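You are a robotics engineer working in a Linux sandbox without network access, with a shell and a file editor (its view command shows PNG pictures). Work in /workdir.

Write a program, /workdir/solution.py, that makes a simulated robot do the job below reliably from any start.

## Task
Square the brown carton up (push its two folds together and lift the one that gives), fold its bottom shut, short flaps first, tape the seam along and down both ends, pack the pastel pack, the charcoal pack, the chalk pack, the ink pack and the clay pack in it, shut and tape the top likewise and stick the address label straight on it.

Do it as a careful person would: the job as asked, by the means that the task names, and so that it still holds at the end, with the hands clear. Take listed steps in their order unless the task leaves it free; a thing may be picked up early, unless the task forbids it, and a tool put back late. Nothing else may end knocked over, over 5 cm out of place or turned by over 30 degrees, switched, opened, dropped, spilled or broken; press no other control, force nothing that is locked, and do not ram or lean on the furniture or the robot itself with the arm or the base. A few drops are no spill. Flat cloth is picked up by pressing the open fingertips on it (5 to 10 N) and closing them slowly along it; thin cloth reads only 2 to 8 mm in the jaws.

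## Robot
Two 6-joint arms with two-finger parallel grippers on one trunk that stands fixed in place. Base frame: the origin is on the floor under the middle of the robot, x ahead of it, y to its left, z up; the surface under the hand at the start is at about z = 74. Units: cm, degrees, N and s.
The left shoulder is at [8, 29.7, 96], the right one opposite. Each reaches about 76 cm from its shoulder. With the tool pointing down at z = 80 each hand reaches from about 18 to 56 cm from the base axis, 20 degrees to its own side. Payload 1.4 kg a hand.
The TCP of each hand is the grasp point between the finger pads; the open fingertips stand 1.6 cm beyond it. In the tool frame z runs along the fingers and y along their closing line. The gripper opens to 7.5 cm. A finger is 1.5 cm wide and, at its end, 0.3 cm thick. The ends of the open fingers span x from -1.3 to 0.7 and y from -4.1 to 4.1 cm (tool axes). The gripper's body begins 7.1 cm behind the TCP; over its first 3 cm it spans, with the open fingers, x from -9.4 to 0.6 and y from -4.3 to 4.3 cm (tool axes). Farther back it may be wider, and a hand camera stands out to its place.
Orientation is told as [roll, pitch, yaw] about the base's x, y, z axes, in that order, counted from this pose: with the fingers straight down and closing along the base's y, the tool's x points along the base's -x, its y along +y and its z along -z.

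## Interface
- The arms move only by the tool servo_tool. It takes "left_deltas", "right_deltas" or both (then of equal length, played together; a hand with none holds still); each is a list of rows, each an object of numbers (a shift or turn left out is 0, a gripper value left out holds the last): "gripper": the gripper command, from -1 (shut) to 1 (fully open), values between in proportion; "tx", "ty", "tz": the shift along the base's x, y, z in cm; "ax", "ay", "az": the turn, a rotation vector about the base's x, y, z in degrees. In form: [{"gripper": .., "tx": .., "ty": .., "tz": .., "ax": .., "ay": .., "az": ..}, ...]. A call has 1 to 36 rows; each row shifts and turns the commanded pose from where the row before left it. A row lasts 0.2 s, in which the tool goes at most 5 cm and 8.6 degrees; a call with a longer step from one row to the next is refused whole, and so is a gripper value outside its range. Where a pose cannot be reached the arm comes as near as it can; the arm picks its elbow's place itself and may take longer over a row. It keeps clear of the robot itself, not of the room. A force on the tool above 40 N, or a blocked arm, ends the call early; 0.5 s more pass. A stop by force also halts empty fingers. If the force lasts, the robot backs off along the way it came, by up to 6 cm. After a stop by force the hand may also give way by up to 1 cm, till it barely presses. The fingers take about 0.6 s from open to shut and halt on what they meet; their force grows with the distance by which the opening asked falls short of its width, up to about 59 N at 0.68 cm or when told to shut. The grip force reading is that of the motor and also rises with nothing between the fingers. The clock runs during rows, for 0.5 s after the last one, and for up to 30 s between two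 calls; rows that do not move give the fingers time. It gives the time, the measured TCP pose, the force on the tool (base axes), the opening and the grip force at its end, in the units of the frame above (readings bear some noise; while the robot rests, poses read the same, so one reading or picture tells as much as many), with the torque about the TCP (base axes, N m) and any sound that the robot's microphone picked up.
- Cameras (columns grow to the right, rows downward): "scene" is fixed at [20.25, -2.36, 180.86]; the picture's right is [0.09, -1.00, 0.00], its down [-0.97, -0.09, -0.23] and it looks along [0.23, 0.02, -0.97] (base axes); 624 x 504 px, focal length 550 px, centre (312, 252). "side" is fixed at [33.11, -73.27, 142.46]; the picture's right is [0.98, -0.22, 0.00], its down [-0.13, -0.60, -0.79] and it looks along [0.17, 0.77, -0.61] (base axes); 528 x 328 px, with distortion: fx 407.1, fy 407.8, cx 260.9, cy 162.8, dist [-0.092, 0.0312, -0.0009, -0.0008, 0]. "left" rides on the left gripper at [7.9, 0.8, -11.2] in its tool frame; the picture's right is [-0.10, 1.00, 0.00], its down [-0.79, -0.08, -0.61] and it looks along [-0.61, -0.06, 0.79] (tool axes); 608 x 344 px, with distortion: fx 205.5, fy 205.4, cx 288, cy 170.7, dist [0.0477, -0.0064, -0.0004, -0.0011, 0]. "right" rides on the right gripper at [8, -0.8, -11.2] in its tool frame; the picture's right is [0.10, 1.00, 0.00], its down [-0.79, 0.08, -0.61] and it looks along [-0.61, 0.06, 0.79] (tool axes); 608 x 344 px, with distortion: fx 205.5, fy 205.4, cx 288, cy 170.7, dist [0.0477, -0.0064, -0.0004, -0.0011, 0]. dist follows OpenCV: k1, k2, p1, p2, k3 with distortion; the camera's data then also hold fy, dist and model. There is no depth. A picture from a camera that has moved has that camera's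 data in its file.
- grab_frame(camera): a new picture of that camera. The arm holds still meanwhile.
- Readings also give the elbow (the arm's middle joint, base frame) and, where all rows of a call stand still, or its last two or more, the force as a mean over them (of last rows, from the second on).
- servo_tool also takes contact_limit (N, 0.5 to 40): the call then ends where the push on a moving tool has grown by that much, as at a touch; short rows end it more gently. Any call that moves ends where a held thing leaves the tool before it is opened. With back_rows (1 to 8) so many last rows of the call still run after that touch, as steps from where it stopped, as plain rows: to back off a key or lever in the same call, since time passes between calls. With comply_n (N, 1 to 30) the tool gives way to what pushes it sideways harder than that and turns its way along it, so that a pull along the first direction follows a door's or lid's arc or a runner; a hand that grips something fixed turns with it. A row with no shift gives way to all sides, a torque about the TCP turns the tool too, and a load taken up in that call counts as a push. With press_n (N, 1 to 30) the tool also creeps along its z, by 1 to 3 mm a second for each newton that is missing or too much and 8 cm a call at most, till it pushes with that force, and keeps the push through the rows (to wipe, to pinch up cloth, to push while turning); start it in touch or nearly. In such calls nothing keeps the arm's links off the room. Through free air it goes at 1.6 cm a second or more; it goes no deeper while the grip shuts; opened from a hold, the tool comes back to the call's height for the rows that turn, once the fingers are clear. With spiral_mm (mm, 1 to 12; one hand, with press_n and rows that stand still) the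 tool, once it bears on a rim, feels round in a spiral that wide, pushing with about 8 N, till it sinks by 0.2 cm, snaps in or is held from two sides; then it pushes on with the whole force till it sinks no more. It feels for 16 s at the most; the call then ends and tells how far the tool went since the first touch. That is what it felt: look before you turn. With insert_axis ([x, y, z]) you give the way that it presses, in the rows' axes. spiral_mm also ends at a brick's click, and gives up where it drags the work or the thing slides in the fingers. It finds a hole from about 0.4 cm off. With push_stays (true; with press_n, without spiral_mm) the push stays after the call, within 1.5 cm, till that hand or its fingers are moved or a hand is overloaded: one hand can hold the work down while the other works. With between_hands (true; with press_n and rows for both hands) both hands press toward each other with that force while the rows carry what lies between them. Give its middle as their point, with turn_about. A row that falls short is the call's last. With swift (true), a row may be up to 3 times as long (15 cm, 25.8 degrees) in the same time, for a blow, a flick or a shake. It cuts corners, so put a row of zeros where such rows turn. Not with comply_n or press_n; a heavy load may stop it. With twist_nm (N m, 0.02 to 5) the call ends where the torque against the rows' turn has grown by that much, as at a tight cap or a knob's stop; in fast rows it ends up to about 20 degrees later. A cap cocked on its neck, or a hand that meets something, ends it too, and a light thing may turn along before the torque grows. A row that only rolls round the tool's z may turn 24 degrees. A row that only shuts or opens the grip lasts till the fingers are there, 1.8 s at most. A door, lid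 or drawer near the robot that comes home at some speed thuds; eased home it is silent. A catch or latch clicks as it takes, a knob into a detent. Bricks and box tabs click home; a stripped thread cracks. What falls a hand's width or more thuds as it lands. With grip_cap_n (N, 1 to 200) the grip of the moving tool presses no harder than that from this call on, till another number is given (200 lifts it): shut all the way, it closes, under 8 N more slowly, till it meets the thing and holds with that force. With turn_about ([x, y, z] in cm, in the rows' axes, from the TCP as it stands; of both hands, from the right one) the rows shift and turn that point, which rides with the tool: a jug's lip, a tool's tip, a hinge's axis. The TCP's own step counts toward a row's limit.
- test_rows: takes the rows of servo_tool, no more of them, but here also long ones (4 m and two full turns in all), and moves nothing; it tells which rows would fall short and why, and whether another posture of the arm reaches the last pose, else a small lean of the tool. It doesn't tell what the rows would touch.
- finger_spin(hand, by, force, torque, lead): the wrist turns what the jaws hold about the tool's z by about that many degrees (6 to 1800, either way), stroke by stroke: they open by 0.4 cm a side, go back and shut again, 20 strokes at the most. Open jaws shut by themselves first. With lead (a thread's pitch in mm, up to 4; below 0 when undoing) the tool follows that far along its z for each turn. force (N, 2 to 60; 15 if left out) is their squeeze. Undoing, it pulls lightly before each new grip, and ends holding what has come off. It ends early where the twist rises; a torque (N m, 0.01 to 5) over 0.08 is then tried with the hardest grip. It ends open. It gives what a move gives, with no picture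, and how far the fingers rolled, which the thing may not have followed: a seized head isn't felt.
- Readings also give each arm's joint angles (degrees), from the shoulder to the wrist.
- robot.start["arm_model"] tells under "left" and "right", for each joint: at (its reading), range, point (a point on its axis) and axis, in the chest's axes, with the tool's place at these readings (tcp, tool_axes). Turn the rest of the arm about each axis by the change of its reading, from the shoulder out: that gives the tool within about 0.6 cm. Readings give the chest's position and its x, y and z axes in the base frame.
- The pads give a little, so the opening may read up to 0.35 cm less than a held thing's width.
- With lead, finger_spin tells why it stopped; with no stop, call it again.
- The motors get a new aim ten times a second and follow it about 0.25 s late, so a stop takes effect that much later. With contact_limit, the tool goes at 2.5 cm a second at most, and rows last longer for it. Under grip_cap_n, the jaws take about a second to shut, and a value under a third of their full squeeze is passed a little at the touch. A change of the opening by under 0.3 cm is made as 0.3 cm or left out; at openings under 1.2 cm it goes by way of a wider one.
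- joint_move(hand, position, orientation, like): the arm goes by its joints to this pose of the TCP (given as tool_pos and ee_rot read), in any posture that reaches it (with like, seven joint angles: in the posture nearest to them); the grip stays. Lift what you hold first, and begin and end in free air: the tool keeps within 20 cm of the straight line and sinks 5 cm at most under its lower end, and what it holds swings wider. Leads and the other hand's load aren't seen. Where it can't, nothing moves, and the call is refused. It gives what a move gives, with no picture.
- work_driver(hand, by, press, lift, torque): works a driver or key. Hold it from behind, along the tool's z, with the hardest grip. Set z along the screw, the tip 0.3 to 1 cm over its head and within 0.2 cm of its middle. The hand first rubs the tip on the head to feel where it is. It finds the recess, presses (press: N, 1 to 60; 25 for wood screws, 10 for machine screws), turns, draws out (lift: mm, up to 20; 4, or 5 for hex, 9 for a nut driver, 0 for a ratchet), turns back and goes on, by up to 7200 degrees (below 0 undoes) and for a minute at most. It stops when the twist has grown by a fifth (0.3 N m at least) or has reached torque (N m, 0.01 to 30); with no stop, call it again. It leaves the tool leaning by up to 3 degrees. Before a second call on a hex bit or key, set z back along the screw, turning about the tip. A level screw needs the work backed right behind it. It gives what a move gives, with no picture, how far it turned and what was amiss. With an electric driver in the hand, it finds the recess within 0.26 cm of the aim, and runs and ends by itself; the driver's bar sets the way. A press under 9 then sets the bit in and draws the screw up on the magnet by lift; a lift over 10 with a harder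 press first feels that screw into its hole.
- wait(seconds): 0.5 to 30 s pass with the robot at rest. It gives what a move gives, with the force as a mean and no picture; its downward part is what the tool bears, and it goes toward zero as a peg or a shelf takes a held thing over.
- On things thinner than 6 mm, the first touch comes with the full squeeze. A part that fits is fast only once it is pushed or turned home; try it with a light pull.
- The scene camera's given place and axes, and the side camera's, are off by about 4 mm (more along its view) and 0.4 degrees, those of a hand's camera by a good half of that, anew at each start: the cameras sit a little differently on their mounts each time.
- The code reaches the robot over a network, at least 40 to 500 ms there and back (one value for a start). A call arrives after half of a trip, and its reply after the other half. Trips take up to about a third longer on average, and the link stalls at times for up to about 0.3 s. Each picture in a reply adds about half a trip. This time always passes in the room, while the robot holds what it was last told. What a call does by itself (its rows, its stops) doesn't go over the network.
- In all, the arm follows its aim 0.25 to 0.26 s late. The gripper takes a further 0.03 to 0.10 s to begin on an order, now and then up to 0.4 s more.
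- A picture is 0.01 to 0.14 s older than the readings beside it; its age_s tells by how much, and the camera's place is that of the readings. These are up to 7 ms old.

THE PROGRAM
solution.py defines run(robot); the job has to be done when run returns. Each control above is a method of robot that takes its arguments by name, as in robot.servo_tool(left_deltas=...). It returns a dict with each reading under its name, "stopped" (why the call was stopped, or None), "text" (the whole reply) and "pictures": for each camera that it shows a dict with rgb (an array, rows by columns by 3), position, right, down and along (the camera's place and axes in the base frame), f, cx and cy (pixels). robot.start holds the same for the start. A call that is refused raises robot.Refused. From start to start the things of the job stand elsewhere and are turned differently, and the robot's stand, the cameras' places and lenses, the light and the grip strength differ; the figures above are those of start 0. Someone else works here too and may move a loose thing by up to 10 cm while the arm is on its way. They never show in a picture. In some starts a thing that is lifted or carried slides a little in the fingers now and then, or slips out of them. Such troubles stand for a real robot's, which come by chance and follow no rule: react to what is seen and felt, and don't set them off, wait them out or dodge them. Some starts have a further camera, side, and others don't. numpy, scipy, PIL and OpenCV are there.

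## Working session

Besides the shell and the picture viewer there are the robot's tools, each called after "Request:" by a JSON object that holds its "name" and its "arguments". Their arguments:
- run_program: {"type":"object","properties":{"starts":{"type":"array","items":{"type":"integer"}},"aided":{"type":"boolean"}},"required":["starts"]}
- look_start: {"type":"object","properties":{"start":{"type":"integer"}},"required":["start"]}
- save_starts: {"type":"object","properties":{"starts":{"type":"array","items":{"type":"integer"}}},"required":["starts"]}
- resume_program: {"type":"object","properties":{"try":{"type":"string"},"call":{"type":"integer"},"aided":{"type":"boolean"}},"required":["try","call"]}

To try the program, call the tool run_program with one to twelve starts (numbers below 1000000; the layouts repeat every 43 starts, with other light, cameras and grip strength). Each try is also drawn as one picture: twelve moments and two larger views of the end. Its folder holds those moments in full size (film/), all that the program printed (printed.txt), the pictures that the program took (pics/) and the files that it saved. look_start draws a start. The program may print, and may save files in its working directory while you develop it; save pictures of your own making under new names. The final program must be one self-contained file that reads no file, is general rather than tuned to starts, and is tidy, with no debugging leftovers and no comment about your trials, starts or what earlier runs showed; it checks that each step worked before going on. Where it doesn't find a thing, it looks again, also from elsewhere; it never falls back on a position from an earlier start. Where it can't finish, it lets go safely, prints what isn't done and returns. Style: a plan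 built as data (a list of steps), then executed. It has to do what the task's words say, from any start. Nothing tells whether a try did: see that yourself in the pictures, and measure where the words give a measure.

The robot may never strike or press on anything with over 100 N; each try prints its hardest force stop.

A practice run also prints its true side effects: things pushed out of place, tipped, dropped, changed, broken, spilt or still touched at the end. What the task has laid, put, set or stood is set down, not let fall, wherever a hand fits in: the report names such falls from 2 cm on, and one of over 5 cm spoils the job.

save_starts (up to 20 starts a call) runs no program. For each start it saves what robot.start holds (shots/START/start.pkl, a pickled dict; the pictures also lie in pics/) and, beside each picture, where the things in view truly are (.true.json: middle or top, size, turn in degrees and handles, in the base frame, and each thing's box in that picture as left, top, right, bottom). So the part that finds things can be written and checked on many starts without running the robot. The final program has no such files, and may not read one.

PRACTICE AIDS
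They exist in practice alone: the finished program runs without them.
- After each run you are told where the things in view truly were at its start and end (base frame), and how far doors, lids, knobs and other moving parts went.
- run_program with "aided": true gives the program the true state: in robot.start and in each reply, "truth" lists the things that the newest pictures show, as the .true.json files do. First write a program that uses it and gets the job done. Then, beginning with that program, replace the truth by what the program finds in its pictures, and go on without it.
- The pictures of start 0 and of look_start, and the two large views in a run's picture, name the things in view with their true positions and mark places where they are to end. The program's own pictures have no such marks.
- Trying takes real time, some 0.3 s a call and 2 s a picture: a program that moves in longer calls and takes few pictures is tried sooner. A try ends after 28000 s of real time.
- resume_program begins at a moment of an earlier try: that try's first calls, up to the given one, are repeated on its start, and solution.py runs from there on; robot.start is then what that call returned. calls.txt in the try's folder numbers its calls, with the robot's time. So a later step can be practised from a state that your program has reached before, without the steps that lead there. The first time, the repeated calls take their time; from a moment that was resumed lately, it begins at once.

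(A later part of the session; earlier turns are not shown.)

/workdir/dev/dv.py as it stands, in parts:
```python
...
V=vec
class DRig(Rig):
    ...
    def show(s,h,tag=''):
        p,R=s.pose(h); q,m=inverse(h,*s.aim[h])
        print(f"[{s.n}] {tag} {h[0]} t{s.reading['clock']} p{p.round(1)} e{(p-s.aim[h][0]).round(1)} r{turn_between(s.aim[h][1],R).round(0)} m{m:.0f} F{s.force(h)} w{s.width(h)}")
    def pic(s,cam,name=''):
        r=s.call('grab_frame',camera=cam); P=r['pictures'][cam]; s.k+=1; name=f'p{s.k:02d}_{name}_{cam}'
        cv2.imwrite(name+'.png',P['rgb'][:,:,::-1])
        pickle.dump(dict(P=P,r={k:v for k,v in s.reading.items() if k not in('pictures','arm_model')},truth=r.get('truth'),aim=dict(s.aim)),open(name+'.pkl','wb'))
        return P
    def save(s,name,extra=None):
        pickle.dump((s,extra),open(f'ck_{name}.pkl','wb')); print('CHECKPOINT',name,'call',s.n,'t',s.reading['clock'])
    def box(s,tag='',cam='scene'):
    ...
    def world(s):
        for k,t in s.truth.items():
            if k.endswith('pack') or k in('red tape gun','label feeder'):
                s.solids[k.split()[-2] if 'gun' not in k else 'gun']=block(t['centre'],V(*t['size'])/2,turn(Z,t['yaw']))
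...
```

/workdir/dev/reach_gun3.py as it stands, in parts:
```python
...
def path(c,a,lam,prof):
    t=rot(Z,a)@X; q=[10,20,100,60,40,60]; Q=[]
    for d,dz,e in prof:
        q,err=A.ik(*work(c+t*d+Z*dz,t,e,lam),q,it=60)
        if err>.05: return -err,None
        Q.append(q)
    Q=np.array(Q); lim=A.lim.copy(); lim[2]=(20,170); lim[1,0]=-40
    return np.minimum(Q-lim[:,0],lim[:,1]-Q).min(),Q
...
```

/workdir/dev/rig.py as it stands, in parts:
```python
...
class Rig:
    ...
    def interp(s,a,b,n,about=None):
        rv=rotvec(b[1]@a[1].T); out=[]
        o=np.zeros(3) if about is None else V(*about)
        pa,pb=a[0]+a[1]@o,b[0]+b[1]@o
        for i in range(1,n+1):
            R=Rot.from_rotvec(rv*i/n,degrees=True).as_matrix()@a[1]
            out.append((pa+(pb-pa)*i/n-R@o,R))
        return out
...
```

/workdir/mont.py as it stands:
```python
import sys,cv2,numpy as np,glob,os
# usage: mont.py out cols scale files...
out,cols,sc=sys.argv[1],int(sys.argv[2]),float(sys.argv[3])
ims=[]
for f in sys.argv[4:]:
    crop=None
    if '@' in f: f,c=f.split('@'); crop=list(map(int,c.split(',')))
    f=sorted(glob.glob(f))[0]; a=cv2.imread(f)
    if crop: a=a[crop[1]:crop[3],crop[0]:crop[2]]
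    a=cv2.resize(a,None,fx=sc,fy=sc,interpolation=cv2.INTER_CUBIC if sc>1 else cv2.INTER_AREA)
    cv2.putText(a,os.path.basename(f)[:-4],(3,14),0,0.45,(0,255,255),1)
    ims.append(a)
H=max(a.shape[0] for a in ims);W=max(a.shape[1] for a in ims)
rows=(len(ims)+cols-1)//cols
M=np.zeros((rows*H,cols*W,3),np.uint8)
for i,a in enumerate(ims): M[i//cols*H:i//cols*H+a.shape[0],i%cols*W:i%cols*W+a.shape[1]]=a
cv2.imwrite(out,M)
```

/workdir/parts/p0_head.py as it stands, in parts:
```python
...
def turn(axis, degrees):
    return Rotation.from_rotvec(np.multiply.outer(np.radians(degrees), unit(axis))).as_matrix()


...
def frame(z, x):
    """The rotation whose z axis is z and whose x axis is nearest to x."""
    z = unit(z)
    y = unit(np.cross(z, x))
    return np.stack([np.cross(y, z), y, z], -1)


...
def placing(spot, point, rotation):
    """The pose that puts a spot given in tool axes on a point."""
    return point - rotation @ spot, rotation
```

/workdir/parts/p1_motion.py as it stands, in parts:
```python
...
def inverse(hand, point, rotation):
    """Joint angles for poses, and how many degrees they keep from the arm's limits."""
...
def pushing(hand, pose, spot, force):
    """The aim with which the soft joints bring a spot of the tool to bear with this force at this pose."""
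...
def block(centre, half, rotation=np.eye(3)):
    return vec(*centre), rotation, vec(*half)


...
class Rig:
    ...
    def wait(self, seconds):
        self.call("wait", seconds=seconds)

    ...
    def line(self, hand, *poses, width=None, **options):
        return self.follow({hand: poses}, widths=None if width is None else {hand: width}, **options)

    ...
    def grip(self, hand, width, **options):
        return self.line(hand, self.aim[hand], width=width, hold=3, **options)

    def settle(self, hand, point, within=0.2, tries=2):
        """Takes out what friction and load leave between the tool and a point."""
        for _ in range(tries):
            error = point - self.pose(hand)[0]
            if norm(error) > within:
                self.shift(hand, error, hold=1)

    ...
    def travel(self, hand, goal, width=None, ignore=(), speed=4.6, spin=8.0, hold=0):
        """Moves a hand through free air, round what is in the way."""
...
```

Request:
{"name": "resume_program", "arguments": {"try": "037_start39", "call": 63, "aided": true}}

```text
start 39: the program ran to its end; ended at 139 s after 27 calls; force stops 0; side effects: none; picture: runs/039_start39/film.png
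truly, at the start (base frame, cm): brown carton middle [33.1, 3.2, 74.2], turned -80.0 degrees; pastel pack middle [41.2, 26.0, 75.2], turned -178.0 degrees; brown carton inside top [28.7, 2.5, 81.8], turned -80.0 degrees; charcoal pack middle [30.7, 37.0, 75.1], turned 94.0 degrees; chalk pack middle [55.1, 13.8, 75.4], turned -60.0 degrees; ink pack middle [63.8, 33.4, 76.0], turned -92.0 degrees; clay pack middle [63.3, 2.5, 75.2], turned -75.0 degrees; address label middle [68.5, -21.7, 81.5], turned -100.0 degrees; brown carton front bottom flap middle [24.3, 1.8, 74.2], turned to 0.0 degrees (shut 90.0, open 0.0); brown carton left bottom flap middle [24.1, 5.3, 74.8], turned to 0.0 degrees (shut 90.0, open 0.0); brown carton back bottom flap middle [26.8, -13.0, 75.1], turned to 0.0 degrees (shut 90.0, open 0.0); brown carton left wall middle [32.5, 6.7, 74.8], turned to 2.0 degrees (shut 90.0, open 0.0); brown carton back wall middle [35.6, -11.5, 75.1], turned to 178.0 degrees (shut 90.0, open 0.0); brown carton right bottom flap middle [27.8, -16.4, 74.4], turned to -0.0 degrees (shut 90.0, open 0.0); brown carton right wall middle [36.2, -15.0, 74.4], turned to 2.0 degrees (shut 90.0, open 0.0); brown carton front top flap middle [41.8, 4.7, 74.2], turned to 0.0 degrees (shut 90.0, open 0.0)
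truly, at the end (base frame, cm): brown carton middle [32.4, -3.7, 86.6], turned 0.0 degrees; pastel pack middle [41.2, 26.0, 75.2], turned -178.0 degrees; brown carton inside top [32.4, 3.9, 91.1], turned 0.0 degrees; charcoal pack middle [30.7, 37.0, 75.1], turned 94.0 degrees; chalk pack middle [55.1, 13.8, 75.4], turned -60.0 degrees; ink pack middle [63.8, 33.4, 76.0], turned -92.0 degrees; clay pack middle [63.3, 2.5, 75.2], turned -75.0 degrees; address label middle [68.5, -21.7, 81.5], turned -100.0 degrees; brown carton back bottom flap middle [42.8, 7.5, 95.5], turned to 0.1 degrees (shut 90.0, open 0.0); brown carton left bottom flap middle [26.5, 2.0, 95.1], turned to 1.4 degrees (shut 90.0, open 0.0); brown carton back wall middle [42.8, 7.5, 86.6], turned to 133.5 degrees (shut 90.0, open 0.0); brown carton front bottom flap middle [32.4, -3.8, 95.5], turned to -0.4 degrees (shut 90.0, open 0.0); brown carton right bottom flap middle [48.7, 1.7, 95.1], turned to 1.1 degrees (shut 90.0, open 0.0); brown carton left wall middle [26.5, 2.1, 86.6], turned to 46.5 degrees (shut 90.0, open 0.0); brown carton right wall middle [48.7, 1.7, 86.6], turned to 46.5 degrees (shut 90.0, open 0.0); brown carton back top flap middle [42.8, 7.5, 77.8], turned to -1.1 degrees (shut 90.0, open 0.0)
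truly, parts that move: brown carton front bottom flap turns from 90 (shut) to 0 (open) degrees: 0 at the start, -0.6 to 0.1 on the way, -0.4 at the end; brown carton left bottom flap turns from 90 (shut) to 0 (open) degrees: 0 at the start, 0 to 3.5 on the way, 1.4 at the end; brown carton back bottom flap turns from 90 (shut) to 0 (open) degrees: 0 at the start, -0.4 to 0.1 on the way, 0.1 at the end; brown carton left wall turns from 90 (shut) to 0 (open) degrees: 2 at the start, 2 to 85.4 on the way, 46.5 at the end; brown carton back wall turns from 90 (shut) to 0 (open) degrees: 178 at the start, 94.6 to 178 on the way, 133.5 at the end; brown carton right bottom flap turns from 90 (shut) to 0 (open) degrees: -0 at the start, -0 to 4.8 on the way, 1.1 at the end; brown carton right wall turns from 90 (shut) to 0 (open) degrees: 2 at the start, 2 to 85.4 on the way, 46.5 at the end; brown carton front top flap turns from 90 (shut) to 0 (open) degrees: 0 at the start, -4.7 to 0 on the way, -4.7 at the end
1.0]] shear 85.4  F [-2.  4. -2.] [2. 1. 1.]
[65] pre l t103.6 p[34.5 14.3 97.2] e[-0.  -0.   0.4] r[ 0. -1.  1.] m44 F[-0.1 -1.   1.5] w2.95
[66] pre r t107.6 p[ 43.3 -17.6  96.8] e[-0.1 -0.7  0.1] r[-1.  0. -1.] m10 F[-3.   0.2 -0.5] w3.0
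pre c [39.  -1.3 86.6] yaw 109.0 axis [[0.0, 0.0, 1.0]] shear 85.4  F [-1.  2. -0.] [ 2. -1.  2.]
25 c [38.3 -1.  86.6] yaw 135.0 axis [[0.0, 0.0, 1.0]] shear 59.9 lb3 rb4 F [-2.  3. -2.] [ 5. -1.  1.]
[70]  l t110.3 p[35.2  9.5 95.7] e[-0.7  0.9 -1. ] r[ 1. -1.  0.] m52 F[-2.3  3.4 -1.6] w2.95
[70]  r t110.3 p[ 41.9 -11.8  96.2] e[ 0.5 -0.7 -0.3] r[-0.  0.  0.] m25 F[ 4.7 -1.3  0.9] w3.0
50 c [38.6 -0.8 86.6] yaw 159.0 axis [[0.0, 0.0, 1.0]] shear 40.7 lb2 F [-2.  2. -1.] [ 3. -1.  1.]
[72]  l t111.5 p[35.8  7.1 95. ] e[-0.3  0.4 -0.4] r[ 0. -2. -1.] m58 F[-2.4  1.9 -0.7] w2.96
[72]  r t111.5 p[40.8 -9.4 95.2] e[ 0.2 -0.1 -0.1] r[1. 1. 1.] m31 F[ 3.2 -1.   0.6] w3.0
75 c [38.4 -1.3 86.6] yaw 166.0 axis [[0.0, 0.0, 1.0]] shear 23.6 lb2 F [-3.  3.  1.] [ 3. -0.  2.]
[74]  l t112.8 p[36.1  5.6 93.5] e[-0.2  0.2 -0. ] r[-1. -2. -1.] m59 F[-3.2  3.1  0.7] w2.96
[74]  r t112.8 p[40.7 -8.2 93.9] e[ 0.6 -0.1  0.3] r[ 1. -0. -0.] m35 F[ 3.2 -0.3  2. ] w3.0
100 c [39.  -1.8 86.6] yaw 7.0 axis [[0.0, 0.0, 1.0]] shear 19.2 lb2 F [-2.  2.  0.] [ 1. -0.  1.]
[76]  l t114.0 p[36.4  4.9 92.1] e[ 0.3 -0.6  0.9] r[-3. -3. -2.] m57 F[-1.8  2.1  0.3] w2.95
[76]  r t114.0 p[40.5 -8.2 92.4] e[ 0.5 -0.1  1. ] r[ 1. -1.  0.] m39 F[ 1.  -0.4  1.2] w3.0
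120 c [39.  -1.8 86.6] yaw 7.0 axis [[0.0, 0.0, 1.0]] shear 16.3 bt-2 F [-3.  5.  8.] [ 2. -4.  9.]
[78]  l t115.2 p[36.6  5.  91.8] e[ 0.7 -1.3  2.4] r[-5. -4. -2.] m56 F[-3.2  5.2  7.6] w2.95
[78]  r t115.2 p[40.6 -8.2 92.1] e[0.4 0.6 2.4] r[5. 0. 0.] m42 F[ 2.1 -3.9  9.1] w3.0
138 c [39.1 -1.6 86.6] yaw 7.0 axis [[0.0, 0.0, 1.0]] shear 14.6 ft-5 lb2 F [-3.  5. 12.] [ 1. -3. 13.]
[80]  l t116.4 p[36.6  5.  91.7] e[ 1.6 -3.3  4. ] r[-10.  -6.  -3.] m54 F[-3.3  4.9 12.2] w2.95
[80]  r t116.4 p[40.8 -8.8 91.5] e[0.3 1.8 3.4] r[ 7. -0.  1.] m41 F[ 1.3 -3.  13.1] w2.99
held c [39.1 -1.6 86.6] yaw 7.0 axis [[0.0, 0.0, 1.0]] shear 14.3 ft-5 lb2 F [-4.  4. 12.] [ 0. -4. 14.]
back c [38.6 -0.6 87.4] yaw 8.0 axis [[0.08, -0.09, 0.99]] shear 37.4 lb2 F [ 2. -2. -0.] [-1. -1. -2.]
free c [37.6  1.9 86.6] yaw 0.0 axis [[0.0, 0.0, 1.0]] shear 46.5  F [ 1. -0.  1.] [-4. -0. -1.]
later c [37.6  1.9 86.6] yaw 0.0 axis [[0.0, 0.0, 1.0]] shear 46.5  F [ 2. -2.  1.] [-4.  1. -2.]
CHECKPOINT short call 90 t 138.5
```

View /workdir/runs/039_start39/film.png

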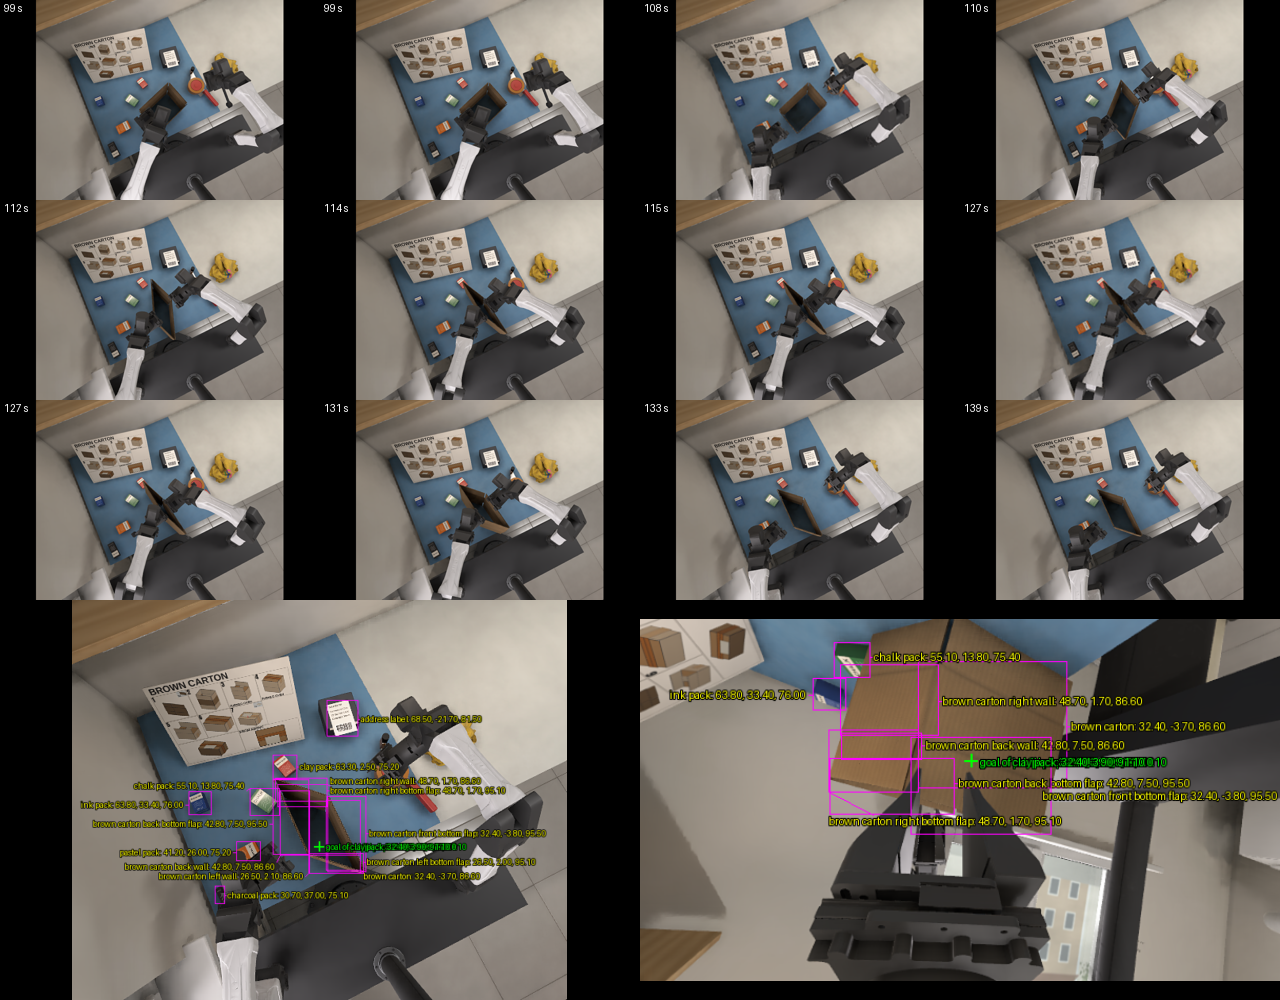

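```bash
cd /workdir && cat runs/039_start39/printed.txt | head -8; ls runs/039_start39 runs/039_start39/film runs/039_start39/pics; cat runs/037_start39/printed.txt
```

```text
start c [39.  -1.3 86.6] yaw 109.0 axis [[0.0, 0.0, 1.0]] shear 85.4  F [-2.  4. -2.] [2. 1. 1.]
[65] pre l t103.6 p[34.5 14.3 97.2] e[-0.  -0.   0.4] r[ 0. -1.  1.] m44 F[-0.1 -1.   1.5] w2.95
[66] pre r t107.6 p[ 43.3 -17.6  96.8] e[-0.1 -0.7  0.1] r[-1.  0. -1.] m10 F[-3.   0.2 -0.5] w3.0
pre c [39.  -1.3 86.6] yaw 109.0 axis [[0.0, 0.0, 1.0]] shear 85.4  F [-1.  2. -0.] [ 2. -1.  2.]
25 c [38.3 -1.  86.6] yaw 135.0 axis [[0.0, 0.0, 1.0]] shear 59.9 lb3 rb4 F [-2.  3. -2.] [ 5. -1.  1.]
[70]  l t110.3 p[35.2  9.5 95.7] e[-0.7  0.9 -1. ] r[ 1. -1.  0.] m52 F[-2.3  3.4 -1.6] w2.95
[70]  r t110.3 p[ 41.9 -11.8  96.2] e[ 0.5 -0.7 -0.3] r[-0.  0.  0.] m25 F[ 4.7 -1.3  0.9] w3.0
50 c [38.6 -0.8 86.6] yaw 159.0 axis [[0.0, 0.0, 1.0]] shear 40.7 lb2 F [-2.  2. -1.] [ 3. -1.  1.]
runs/039_start39:
calls.txt
ck_short.pkl
film
film.png
p01_held_scene.pkl
p01_held_scene.png
pics
printed.txt
solution.py

runs/039_start39/film:
00_99s.png
01_99s.png
02_108s.png
03_110s.png
04_112s.png
05_114s.png
06_115s.png
07_127s.png
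08_127s.png
09_131s.png
10_133s.png
11_139s.png

runs/039_start39/pics:
082_scene.json
082_scene.png
083_scene.json
083_scene.png
088_scene.json
088_scene.png
090_scene.json
090_scene.png
092_scene.json
092_scene.png
094_scene.json
094_scene.png
096_scene.json
096_scene.png
098_scene.json
098_scene.png
100_scene.json
100_scene.png
103_scene.json
103_scene.png
104_scene.json
104_scene.png
107_scene.json
107_scene.png
109_scene.json
109_scene.png
111_scene.json
111_scene.png
[42] pre l t75.9 p[17.5  1.3 99.1] e[0. 0. 0.] dq[-0.   0.1 -0.2  0.1  0.   0. ] F[-0.7, -0.7, 1.0] w7.5  ["left hand out of reach, approached as far as the arm can: row 21 (row 21: the arm would meet the robot's body; short by 1.1 cm and 7.0 degrees)"] 
[43] in l t78.3 p[24.3  1.9 97.2] e[-0.2 -0.   0.1] dq[ 0.7  1.3  0.5 -3.5  1.5 -2. ] F[-1.8, -0.6, 1.4] w7.5   
in c [33.2  2.3 85.4] yaw 11 axis [[-0.98, -0.19, 0.0]] shear 91.3 {} 
[45] shut l t80.4 p[24.4  1.8 97.8] e[-0.1 -0.2  0.7] dq[ 0.7  1.3  0.3 -5.6  2.  -3.3] F[-0.1, 0.2, 3.2] w0.27   
shut c [33.1  2.3 85.4] yaw 11 axis [[-0.98, -0.2, 0.01]] shear 91.2 {'lb': -9} 
(16, 11) c [32.5  2.4 89.2] yaw 11 axis [[-0.93, -0.19, 0.31]] shear 86.9 {} 
(45, 28) c [35.1 -0.9 93.2] yaw 27 axis [[-0.56, -0.33, 0.76]] shear 85.8 {'lb': -2} 
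(60, 52) c [37.6 -3.  94. ] yaw 51 axis [[-0.22, -0.31, 0.93]] shear 85.8 {'lb': -4} 
(72, 72) c [38.  -2.6 92.2] yaw 71 axis [[0.01, -0.16, 0.99]] shear 85.8 {'lb': -5} 
(88, 105) c [38.8 -1.  90.6] yaw -255 axis [[-0.02, 0.17, 0.98]] shear 85.8 {'lb': -6} 
[57] down l t93.1 p[33.3  8.6 95.3] e[-0.4 -0.2  0.2] dq[ 0.3 -0.1 -0.6  1.1 -1.2 -0.9] F[-1.9, 2.7, 1.8] w0.26   
down c [39.  -1.2 86.6] yaw -255 axis [[0.0, 0.0, 1.0]] shear 85.8 {'lb': -5} 
[59] level l t94.8 p[33.4  8.1 95.2] e[-0.5 -0.2  0.2] dq[ 0.1 -0.3 -0.5  0.9 -1.5 -1.2] F[-1.8, 3.0, 1.3] w0.25   
level c [39.  -1.3 86.6] yaw -256 axis [[0.0, 0.0, 1.0]] shear 85.4 {'lb': 2} 
open c [39.  -1.3 86.6] yaw -256 axis [[0.0, 0.0, 1.0]] shear 85.4 {} 
CHECKPOINT up call 63 t 99.1
Traceback (most recent call last):
  File "solution.py", line 8, in run
    g.save('up'); print({k:t['centre'] for k,t in g.truth.items() if 'carton' in k})
                           ~^^^^^^^^^^
KeyError: 'centre'
```

```bash
cd /workdir
cat runs/036_start39/printed.txt | cut -c1-220; python3 mont.py v/a.png 1 2.6 'shots/39/pics/000_scene.png@60,90,260,240'
```

```text
[43] pre l t76.9 p[19.4  3.4 98.5] e[ 0.1  0.2 -0.1] dq[-0.4 -1.9  1.8 -2.6 -0.8 -1.4] F[-0.1, 2.6, -1.0] w7.5   
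[45] in l t79.8 p[28.9  4.9 96.2] e[-0.1 -0.1 -0.8] dq[-0.1  1.  -1.   2.1 -2.3  2.1] F[-1.4, -3.3, -0.7] w7.5   
in c [35.6  3.2 85.4] yaw 16 axis [[-0.96, -0.28, 0.0]] shear 89.0 {'lb': 2} 
[47] shut l t81.3 p[29.2  4.9 97.3] e[0. 0. 0.] dq[ 0.   0.1 -0.1  0.1 -0.   0.2] F[-0.9, -2.0, 1.0] w0.27 stopped in row 2 (left hand): the held thing left the tool; the comman  
shut c [37.8  3.8 85.4] yaw 15 axis [[-0.96, -0.27, 0.01]] shear 88.1 {'lb': -10} stopped in row 2 (left hand): the held thing left the tool; the commanded pose is now the measured one
lift c [35.3  3.4 89.2] yaw 15 axis [[-0.94, -0.27, 0.21]] shear 87.3 {} 
(35, 0) c [37.9  4.2 90. ] yaw 6 axis [[-0.87, -0.13, 0.48]] shear 91.6 {'lb': -4} 
(60, 0) c [39.2  4.  90.6] yaw 6 axis [[-0.72, -0.09, 0.69]] shear 93.0 {'lb': -10} 
(78, 20) c [33.4  4.  88.8] yaw 22 axis [[-0.13, -0.14, 0.98]] shear 89.5 {'lb': 6} 
(90, 50) c [32.4  2.9 87.6] yaw 48 axis [[0.07, 0.0, 1.0]] shear 90.5 {'lb': 4} 
(90, 130) c [40.1 -2.7 88.3] yaw -231 axis [[-0.11, 0.14, 0.98]] shear 90.4 {'ft': 3, 'lb': 9} 
[61] down l t96.8 p[29.1  4.2 94.2] e[0.9 0.  2.9] dq[-0.6 -2.9 -3.2  2.5  1.  -1.1] F[0.2, 2.7, 15.3] w0.26   
down c [39.7 -2.2 88.7] yaw -230 axis [[-0.14, 0.17, 0.98]] shear 90.4 {'ft': 3, 'lb': 11} 
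open c [39.9 -3.  87.4] yaw -234 axis [[-0.05, 0.06, 1.0]] shear 88.7 {'ft': 2} 
CHECKPOINT up call 64 t 98.6
```

View /workdir/v/a.png

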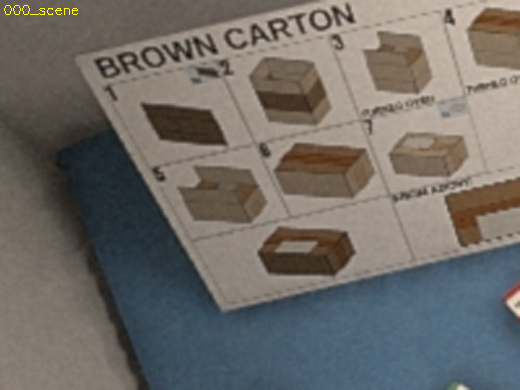

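```bash
cd /workdir && cat > dev/s_c.py <<'EOF'
from dv import *
def arc(hinge,inward,th,r):
    return hinge+r*(cos(th)*Z+sin(th)*inward), cos(th)*inward-sin(th)*Z
def axes(yaw): return turn(Z,yaw)@X, turn(Z,yaw)@-Y
def hold_pose(h,c,yaw,zh,depth,lean=28,at=5.0,side=-1):
    A,B=axes(yaw); a=A*SIDE[h]
    R=frame(-a*sin(lean)-Z*cos(lean),a)
    tip=V(*c[:2],zh+7.85-4)+a*at+B*side*7.5-R[:,2]*(4-depth)/cos(lean)
    return placing(V(0,0,1.6),tip,R)
def short_pose(h,c,yaw,zh,th,F=0,out=0,r=5.8,near=True):
    A,B=axes(yaw); a=A*SIDE[h]
    d=np.interp(th,[35,60,85],[-5.2,-3.5,0]) if near else 0
    r=np.interp(th,[60,135],[r,5.0])
    p,nn=arc(V(*c[:2],zh)+a*11+B*d,-a,th,r); p=p-nn*(0.35+out)
    lean=np.interp(th,[0,60,135],[50,38,20])
    R=frame(-a*sin(lean)-Z*cos(lean),a)
    o=V(np.interp(th,[30,80],[-1.0,0.4]),0,1.6)
    return pushing(h,placing(o,p,R),o,nn*F)
def short(g,h,c,yaw,zh,near=True,hold=10):
    o='left' if h=='right' else 'right'; A,B=axes(yaw)
    g.solids['carton']=block((c[0],c[1],86.5),(11.3,7.8,12.5),turn(Z,yaw))
    g.travel(o,hold_pose(o,c,yaw,zh,-2.5),width=5,hold=1); g.line(o,hold_pose(o,c,yaw,zh,4),speed=2,hold=1)
    g.settle(o,hold_pose(o,c,yaw,zh,4)[0]); g.grip(o,0); g.show(o,'pinch'); g.box('pinched')
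    P=lambda *a,**k: short_pose(h,c,yaw,zh,*a,near=near,**k)
    g.travel(h,P(0,0,3),width=0,hold=1); g.show(h,'pre')
    g.line(h,P(0,0,1),hold=1); g.box('pre')
    for th in (10,20,35,50,65,85,105,120,138):
        g.line(h,P(th,min(th/10,4)),speed=1.5,spin=5,hold=1); g.box(th); g.show(h)
    g.show(o); g.wait(hold); g.box('held'); g.pic('scene','held')
    for th in (120,100,80,60): g.line(h,P(th,0,0),speed=1.5,hold=1); g.box(('back',th))
    g.line(h,P(30,0,4),speed=2); g.grip(o,4); g.line(o,hold_pose(o,c,yaw,zh,-2.5),speed=2)
    return g.box('free')
EOF
cat > /tmp/t.py <<'EOF'
import sys; sys.path.insert(0,'/workdir/dev')
from s_c import *
for zh in (91.3,84.3):
 for cx,yaw in ((34,105),(39,105),(44,105),(49,105),(39,90),(44,90)):
  c=V(cx,-2,86)
  print(zh,cx,yaw,[(h,[int(inverse(h,*hold_pose(h,c,yaw,zh,d))[1]) for d in (-2.5,4)],[int(inverse(h,*short_pose(h,c,yaw,zh,th,0,out,near=h=='right'))[1]) for th,out in ((0,3),(35,0),(90,0),(138,0))]) for h in SIDE])
EOF
python3 /tmp/t.py
```

```text
91.3 34 105 [('left', [28, 43], [44, 54, 51, 47]), ('right', [8, 26], [5, 22, 30, 33])]
91.3 39 105 [('left', [26, 41], [46, 53, 47, 43]), ('right', [4, 22], [1, 17, 23, 28])]
91.3 44 105 [('left', [23, 38], [45, 49, 42, 37]), ('right', [0, 18], [1, 11, 15, 20])]
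91.3 49 105 [('left', [19, 33], [44, 44, 35, 30]), ('right', [-10, 10], [0, 2, 1, 7])]
91.3 39 90 [('left', [18, 35], [30, 38, 37, 36]), ('right', [16, 33], [24, 37, 36, 36])]
91.3 44 90 [('left', [14, 30], [26, 31, 31, 29]), ('right', [12, 29], [22, 33, 30, 30])]
84.3 34 105 [('left', [43, 53], [31, 42, 55, 58]), ('right', [24, 42], [9, 33, 45, 46])]
84.3 39 105 [('left', [42, 57], [41, 52, 62, 57]), ('right', [21, 38], [8, 29, 38, 42])]
84.3 44 105 [('left', [40, 53], [45, 55, 57, 51]), ('right', [16, 33], [8, 26, 30, 34])]
84.3 49 105 [('left', [36, 48], [44, 54, 49, 43]), ('right', [9, 26], [1, 18, 18, 23])]
84.3 39 90 [('left', [34, 50], [39, 49, 52, 50]), ('right', [32, 49], [33, 48, 51, 51])]
84.3 44 90 [('left', [31, 45], [38, 46, 45, 43]), ('right', [29, 45], [33, 47, 44, 44])]
```

```bash
cd /workdir && cat > solution.py <<'EOF'
import sys; sys.path.insert(0,'/workdir/dev')
from s_c import *
def run(robot):
    g=old(robot,'037_start39/ck_up.pkl'); g.world()
    c,yaw=g.box('start')
    c,yaw=short(g,'right',c,yaw,91.3)
    g.save('short1')
    c,yaw=short(g,'left',c,yaw,91.3,near=False)
    g.wait(5); g.box('later')
    g.save('short')
EOF
```

```text
(no output)
```

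Request:
{"name": "resume_program", "arguments": {"try": "037_start39", "call": 63, "aided": true}}

```text
start 39: the program ran to its end; ended at 200 s after 86 calls; force stops 0; side effects: none; picture: runs/040_start39/film.png
truly, at the start (base frame, cm): brown carton middle [33.1, 3.2, 74.2], turned -80.0 degrees; pastel pack middle [41.2, 26.0, 75.2], turned -178.0 degrees; brown carton inside top [28.7, 2.5, 81.8], turned -80.0 degrees; charcoal pack middle [30.7, 37.0, 75.1], turned 94.0 degrees; chalk pack middle [55.1, 13.8, 75.4], turned -60.0 degrees; ink pack middle [63.8, 33.4, 76.0], turned -92.0 degrees; clay pack middle [63.3, 2.5, 75.2], turned -75.0 degrees; address label middle [68.5, -21.7, 81.5], turned -100.0 degrees; brown carton front bottom flap middle [24.3, 1.8, 74.2], turned to 0.0 degrees (shut 90.0, open 0.0); brown carton left bottom flap middle [24.1, 5.3, 74.8], turned to 0.0 degrees (shut 90.0, open 0.0); brown carton back bottom flap middle [26.8, -13.0, 75.1], turned to 0.0 degrees (shut 90.0, open 0.0); brown carton left wall middle [32.5, 6.7, 74.8], turned to 2.0 degrees (shut 90.0, open 0.0); brown carton back wall middle [35.6, -11.5, 75.1], turned to 178.0 degrees (shut 90.0, open 0.0); brown carton right bottom flap middle [27.8, -16.4, 74.4], turned to -0.0 degrees (shut 90.0, open 0.0); brown carton right wall middle [36.2, -15.0, 74.4], turned to 2.0 degrees (shut 90.0, open 0.0); brown carton front top flap middle [41.8, 4.7, 74.2], turned to 0.0 degrees (shut 90.0, open 0.0)
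truly, at the end (base frame, cm): brown carton middle [32.9, -2.3, 86.6], turned -73.0 degrees; pastel pack middle [41.2, 26.0, 75.2], turned -178.0 degrees; brown carton inside top [40.3, -0.1, 91.1], turned -73.0 degrees; charcoal pack middle [30.7, 37.0, 75.1], turned 94.0 degrees; chalk pack middle [55.1, 13.8, 75.4], turned -60.0 degrees; ink pack middle [63.8, 33.4, 76.0], turned -92.0 degrees; clay pack middle [63.3, 2.5, 75.2], turned -75.0 degrees; address label middle [68.5, -21.7, 81.5], turned -100.0 degrees; brown carton left bottom flap middle [37.5, 8.2, 95.1], turned to 1.4 degrees (shut 90.0, open 0.0); brown carton front bottom flap middle [32.8, -2.3, 95.5], turned to -1.4 degrees (shut 90.0, open 0.0); brown carton right bottom flap middle [43.7, -12.8, 95.1], turned to 4.9 degrees (shut 90.0, open 0.0); brown carton left wall middle [37.5, 8.3, 86.6], turned to 71.8 degrees (shut 90.0, open 0.0); brown carton back bottom flap middle [48.4, -2.5, 95.5], turned to -1.4 degrees (shut 90.0, open 0.0); brown carton right wall middle [43.8, -13.1, 86.6], turned to 71.8 degrees (shut 90.0, open 0.0); brown carton left top flap middle [37.5, 8.3, 78.2], turned to -0.0 degrees (shut 90.0, open 0.0); brown carton back wall middle [48.3, -2.6, 86.6], turned to 108.2 degrees (shut 90.0, open 0.0)
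truly, parts that move: brown carton front bottom flap turns from 90 (shut) to 0 (open) degrees: 0 at the start, -5.1 to 0 on the way, -1.4 at the end; brown carton left bottom flap turns from 90 (shut) to 0 (open) degrees: 0 at the start, 0 to 7.7 on the way, 1.4 at the end; brown carton back bottom flap turns from 90 (shut) to 0 (open) degrees: 0 at the start, -2.2 to 0 on the way, -1.4 at the end; brown carton left wall turns from 90 (shut) to 0 (open) degrees: 2 at the start, 2 to 119.2 on the way, 71.8 at the end; brown carton back wall turns from 90 (shut) to 0 (open) degrees: 178 at the start, 60.8 to 178 on the way, 108.2 at the end; brown carton right bottom flap turns from 90 (shut) to 0 (open) degrees: -0 at the start, -0 to 18.2 on the way, 4.9 at the end; brown carton right wall turns from 90 (shut) to 0 (open) degrees: 2 at the start, 2 to 119.2 on the way, 71.8 at the end; brown carton front top flap turns from 90 (shut) to 0 (open) degrees: 0 at the start, -0.3 to 0.6 on the way, 0.2 at the end
.  1. -1.] [ 2. -0.  3.]
[118]  l t162.4 p[35.3 10.6 96.9] e[-0.6  0.3 -0.6] r[ 0. -1. -0.] m54 F[-2.4  1.4 -1.4] w0.0
35 c [40.4 -2.6 86.6] yaw 107.0 axis [[0.0, 0.0, 1.0]] shear 69.8 fb-2 lb2 rb7 F [-2.  3. -1.] [ 2. -2.  2.]
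[120]  l t163.8 p[36.3  9.2 96.4] e[-0.   0.5 -0.3] r[ 0. -2.  0.] m56 F[-1.7  2.6 -0.6] w0.0
50 c [40.3 -3.6 86.6] yaw 107.0 axis [[0.0, 0.0, 1.0]] shear 62.4 fb-2 lb6 rb7 F [-3.  3. -1.] [ 3. -0.  2.]
[122]  l t165.2 p[36.7  8.  95.8] e[0.1 0.5 0.1] r[-0. -3. -0.] m54 F[-2.6  2.9 -1.1] w0.0
65 c [40.1 -4.6 86.6] yaw 107.0 axis [[0.0, 0.0, 1.0]] shear 54.7 bb-2 fb-2 lb8 rb7 F [-3.  4.  0.] [ 2. -1.  3.]
[124]  l t166.7 p[37.1  7.2 94.8] e[0.4 0.5 0.4] r[-0. -3.  0.] m52 F[-2.7  3.7  0.3] w0.0
85 c [39.6 -5.8 86.6] yaw 107.0 axis [[0.0, 0.0, 1.0]] shear 44.8 bb-2 fb-3 lb6 rb6 F [-2.  5.  2.] [ 2. -1.  3.]
[126]  l t168.1 p[37.6  6.7 93.5] e[1.  0.2 1.1] r[-2. -4.  0.] m48 F[-2.4  5.2  2.4] w0.0
105 c [39.4 -6.1 86.6] yaw 107.0 axis [[0.0, 0.0, 1.0]] shear 42.7 bb-2 fb-3 lb6 rb5 F [-2.  6.  7.] [ 1. -2.  2.]
[128]  l t169.5 p[38.   7.1 92.8] e[ 1.7 -0.2  2.4] r[-4. -6.  0.] m45 F[-2.   6.3  7. ] w0.0
120 c [39.4 -6.1 86.6] yaw 107.0 axis [[0.0, 0.0, 1.0]] shear 42.7 bb-2 fb-3 lb6 rb5 F [-2.  7. 10.] [ 1. -2.  3.]
[130]  l t170.7 p[38.2  7.4 92.5] e[ 2.4 -0.7  3.3] r[-5. -8.  0.] m43 F[-2.2  7.3 10.3] w0.0
138 c [39.4 -6.1 86.6] yaw 107.0 axis [[0.0, 0.0, 1.0]] shear 42.7 bb-2 fb-3 lb6 rb5 F [-1.  5. 13.] [ 2. -1.  2.]
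[132]  l t172.1 p[38.5  7.9 92.2] e[ 3.  -1.5  4. ] r[-7. -9.  1.] m41 F[-1.1  5.3 12.7] w0.0
[132]  r t172.1 p[34.2 -7.7 96.6] e[ 0.2 -0.3  0.3] r[ 0. -0. -0.] m22 F[ 1.8 -0.9  1.8] w0.26
held c [39.4 -6.1 86.6] yaw 107.0 axis [[0.0, 0.0, 1.0]] shear 42.7 bb-2 fb-3 lb6 rb5 F [-1.  6. 13.] [ 1. -2.  2.]
('back', 120) c [39.4 -6.1 86.6] yaw 107.0 axis [[0.0, 0.0, 1.0]] shear 42.6 bb-2 fb-3 lb6 rb5 F [0. 7. 7.] [ 1. -2.  3.]
('back', 100) c [39.2 -6.4 86.6] yaw 107.0 axis [[0.0, 0.0, 1.0]] shear 40.0 bb-2 fb-3 lb6 rb5 F [4. 3. 3.] [-0. -2.  3.]
('back', 80) c [39.2 -6.4 86.6] yaw 107.0 axis [[-0.01, 0.0, 1.0]] shear 40.0 bb-2 fb-2 lb5 rb5 F [ 3. -0. -0.] [ 1. -0.  4.]
('back', 60) c [39.9 -5.2 86.6] yaw 107.0 axis [[-0.01, 0.0, 1.0]] shear 50.7 fb-2 lb4 rb5 F [ 3. -1.  1.] [ 1. -1.  4.]
free c [40.6 -2.4 86.6] yaw 107.0 axis [[0.0, 0.0, 1.0]] shear 71.8 rb5 F [ 2. -2.  1.] [-1. -0. -1.]
later c [40.6 -2.4 86.6] yaw 107.0 axis [[0.0, 0.0, 1.0]] shear 71.8 rb5 F [ 3. -1.  0.] [-2. -1. -2.]
CHECKPOINT short call 149 t 199.4
```

```bash
cd /workdir && head -48 runs/040_start39/printed.txt | cut -c1-170; ls runs/040_start39/pics | grep png | head -30 | tr '\n' ' '
```

```text
start c [39.  -1.3 86.6] yaw 109.0 axis [[0.0, 0.0, 1.0]] shear 85.4  F [-2.  4. -2.] [2. 1. 1.]
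[69] pinch l t109.0 p[30.   1.6 96.5] e[0.2 0.  0.7] r[-0. -2. -1.] m45 F[0.2 1.2 5.2] w0.26
pinched c [39.7 -1.  86.6] yaw 109.0 axis [[0.0, 0.0, 1.0]] shear 85.1 fb-2 F [0. 1. 5.] [1. 1. 1.]
[71] pre r t113.3 p[ 40.7 -18.8  97.2] e[-0.1 -0.5  0.1] r[-1.  0. -1.] m1 F[-3.4 -0.6 -1.1] w0.0
pre c [39.7 -1.  86.6] yaw 109.0 axis [[0.0, 0.0, 1.0]] shear 85.1 fb-2 F [-0.  1.  5.] [ 3. -1.  0.]
10 c [39.7 -1.  86.6] yaw 109.0 axis [[0.0, 0.0, 1.0]] shear 85.1 fb-2 rb3 F [-1.  2.  4.] [ 4. -1.  1.]
[75]  r t115.7 p[ 38.2 -14.5  97.1] e[ 0.3 -0.3 -0.4] r[-0.  0.  0.] m6 F[ 3.7 -1.3  0.8] w0.0
20 c [39.5 -0.5 86.6] yaw 109.0 axis [[0.0, 0.0, 1.0]] shear 89.2 fb-2 rb9 F [-0.  3.  4.] [ 4. -3.  2.]
[77]  r t116.9 p[ 38.1 -13.8  97. ] e[ 0.7 -0.8 -0.3] r[-1.  0. -0.] m9 F[ 3.9 -2.8  2. ] w0.0
35 c [38.   2.  86.6] yaw 109.0 axis [[0.0, 0.0, 1.0]] shear 111.7 fb-2 rb11 F [-2.  2.  6.] [ 6. -3.  1.]
[79]  r t118.3 p[ 38.4 -12.5  96.3] e[ 1.7 -1.  -0.3] r[-1. -3. -0.] m13 F[ 5.8 -2.9  1.2] w0.0
50 c [37.8  2.2 86.6] yaw 109.0 axis [[0.0, 0.0, 1.0]] shear 114.1 fb-2 rb11 F [-2.  2.  5.] [ 2. -7.  1.]
[81]  r t119.7 p[ 39.2 -11.6  95.7] e[ 2.  -1.8 -0. ] r[-2. -4. -1.] m17 F[ 1.7 -6.6  0.9] w0.0
65 c [38.   2.4 86.6] yaw 109.0 axis [[0.0, 0.0, 1.0]] shear 113.8 fb-3 rb13 F [-2.  4.  4.] [ -1. -10.   4.]
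[83]  r t121.1 p[ 39.6 -11.1  95.5] e[ 1.6 -2.5  1. ] r[-2. -4. -2.] m19 F[-1.2 -9.6  3.8] w0.0
85 c [38.3  2.7 86.6] yaw 110.0 axis [[0.0, 0.0, 1.0]] shear 112.6 fb-4 rb16 F [-1.  3.  4.] [ -1. -10.   5.]
[85]  r t122.7 p[41.8 -9.5 94.3] e[ 1.3 -2.1  1.8] r[-0. -3. -2.] m19 F[-1.4 -9.5  5.4] w0.0
105 c [38.3  2.7 86.6] yaw 110.0 axis [[0.0, 0.0, 1.0]] shear 112.5 fb-4 rb17 F [-2.  3.  5.] [ 3. -9. 13.]
[87]  r t124.1 p[42.5 -9.7 93.9] e[ 1.8 -1.6  3.3] r[ 1. -4. -2.] m22 F[ 2.8 -8.8 13. ] w0.0
120 c [38.3  2.7 86.6] yaw 110.0 axis [[0.0, 0.0, 1.0]] shear 112.5 fb-5 rb17 F [-2.  3.  6.] [ 4. -6. 14.]
[89]  r t125.3 p[ 43.1 -10.   93.6] e[ 2.1 -1.   4.1] r[ 3. -5. -2.] m24 F[ 3.5 -6.1 14.1] w0.0
138 c [38.3  2.7 86.6] yaw 110.0 axis [[0.0, 0.0, 1.0]] shear 112.5 fb-5 rb17 F [-2.  2.  4.] [ 3. -6. 14.]
[91]  r t126.7 p[ 43.9 -10.4  93.2] e[ 2.4 -0.1  4.6] r[ 4. -6. -1.] m25 F[ 2.6 -5.6 14.2] w0.0
[91]  l t126.7 p[30.1  2.  96.5] e[0.3 0.4 0.7] r[ 1. -3. -0.] m45 F[-1.8  1.7  4. ] w0.26
held c [38.3  2.7 86.6] yaw 110.0 axis [[0.0, 0.0, 1.0]] shear 112.4 fb-5 rb18 F [-2.  2.  4.] [ 2. -6. 14.]
('back', 120) c [38.3  2.7 86.6] yaw 110.0 axis [[0.0, 0.0, 1.0]] shear 112.4 fb-5 rb18 F [-3.  4.  6.] [ 2. -9.  7.]
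('back', 100) c [38.3  2.7 86.6] yaw 110.0 axis [[0.0, 0.0, 1.0]] shear 112.4 fb-5 rb18 F [-4.  4.  6.] [ 2. -8.  0.]
('back', 80) c [38.2  2.8 86.6] yaw 110.0 axis [[0.0, 0.0, 1.0]] shear 112.9 fb-5 rb17 F [-4.  3.  6.] [ 5. -4. -0.]
('back', 60) c [37.2  3.2 86.6] yaw 109.0 axis [[0.0, 0.0, 1.0]] shear 119.2 fb-4 rb12 F [-4.  2.  7.] [7. 0. 1.]
free c [39.4  0.1 86.6] yaw 109.0 axis [[0.0, 0.0, 1.0]] shear 91.2 rb7 F [-0.  1. -2.] [-2.  1. -1.]
CHECKPOINT short1 call 106 t 148.8
[110] pinch r t156.3 p[34.2 -7.7 96.6] e[ 0.2 -0.3  0.3] r[ 0. -0.  0.] m22 F[ 1.1 -0.7  3.1] w0.26
pinched c [40.2 -0.2 86.6] yaw 107.0 axis [[0.0, 0.0, 1.0]] shear 88.7 fb-2 rb7 F [-1. -1. -1.] [ 1. -1.  3.]
[112] pre l t158.8 p[33.4 15.7 96.7] e[-0.7  0.2 -0.7] r[ 1. -0.  1.] m47 F[-1.9 -0.9 -0.5] w0.0
pre c [40.2 -0.2 86.6] yaw 107.0 axis [[0.0, 0.0, 1.0]] shear 88.7 fb-2 rb7 F [-2.  1. -1.] [ 1. -0.  2.]
10 c [40.2 -0.2 86.6] yaw 107.0 axis [[0.0, 0.0, 1.0]] shear 88.7 fb-2 rb7 F [-2.  2. -2.] [ 2. -1.  3.]
[116]  l t161.2 p[34.7 11.7 97. ] e[-0.8  0.3 -0.6] r[ 0. -1. -0.] m52 F[-2.2  2.3 -1.6] w0.0
20 c [40.4 -1.2 86.6] yaw 107.0 axis [[0.0, 0.0, 1.0]] shear 81.6 fb-2 rb7 F [-2.  1. -1.] [ 2. -0.  3.]
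[118]  l t162.4 p[35.3 10.6 96.9] e[-0.6  0.3 -0.6] r[ 0. -1. -0.] m54 F[-2.4  1.4 -1.4] w0.0
35 c [40.4 -2.6 86.6] yaw 107.0 axis [[0.0, 0.0, 1.0]] shear 69.8 fb-2 lb2 rb7 F [-2.  3. -1.] [ 2. -2.  2.]
[120]  l t163.8 p[36.3  9.2 96.4] e[-0.   0.5 -0.3] r[ 0. -2.  0.] m56 F[-1.7  2.6 -0.6] w0.0
50 c [40.3 -3.6 86.6] yaw 107.0 axis [[0.0, 0.0, 1.0]] shear 62.4 fb-2 lb6 rb7 F [-3.  3. -1.] [ 3. -0.  2.]
[122]  l t165.2 p[36.7  8.  95.8] e[0.1 0.5 0.1] r[-0. -3. -0.] m54 F[-2.6  2.9 -1.1] w0.0
65 c [40.1 -4.6 86.6] yaw 107.0 axis [[0.0, 0.0, 1.0]] shear 54.7 bb-2 fb-2 lb8 rb7 F [-3.  4.  0.] [ 2. -1.  3.]
[124]  l t166.7 p[37.1  7.2 94.8] e[0.4 0.5 0.4] r[-0. -3.  0.] m52 F[-2.7  3.7  0.3] w0.0
85 c [39.6 -5.8 86.6] yaw 107.0 axis [[0.0, 0.0, 1.0]] shear 44.8 bb-2 fb-3 lb6 rb6 F [-2.  5.  2.] [ 2. -1.  3.]
[126]  l t168.1 p[37.6  6.7 93.5] e[1.  0.2 1.1] r[-2. -4.  0.] m48 F[-2.4  5.2  2.4] w0.0
105 c [39.4 -6.1 86.6] yaw 107.0 axis [[0.0, 0.0, 1.0]] shear 42.7 bb-2 fb-3 lb6 rb5 F [-2.  6.  7.] [ 1. -2.  2.]
082_scene.png 083_scene.png 090_scene.png 093_scene.png 095_scene.png 097_scene.png 099_scene.png 101_scene.png 103_scene.png 105_scene.png 107_scene.png 109_scene.png 111_scene.png 114_scene.png 115_scene.png 117_scene.png 119_scene.png 121_scene.png 123_scene.png 127_scene.png 132_scene.png 135_scene.png 137_scene.png 139_scene.png 141_scene.png 143_scene.png 145_scene.png 147_scene.png 149_scene.png 151_scene.png 
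```

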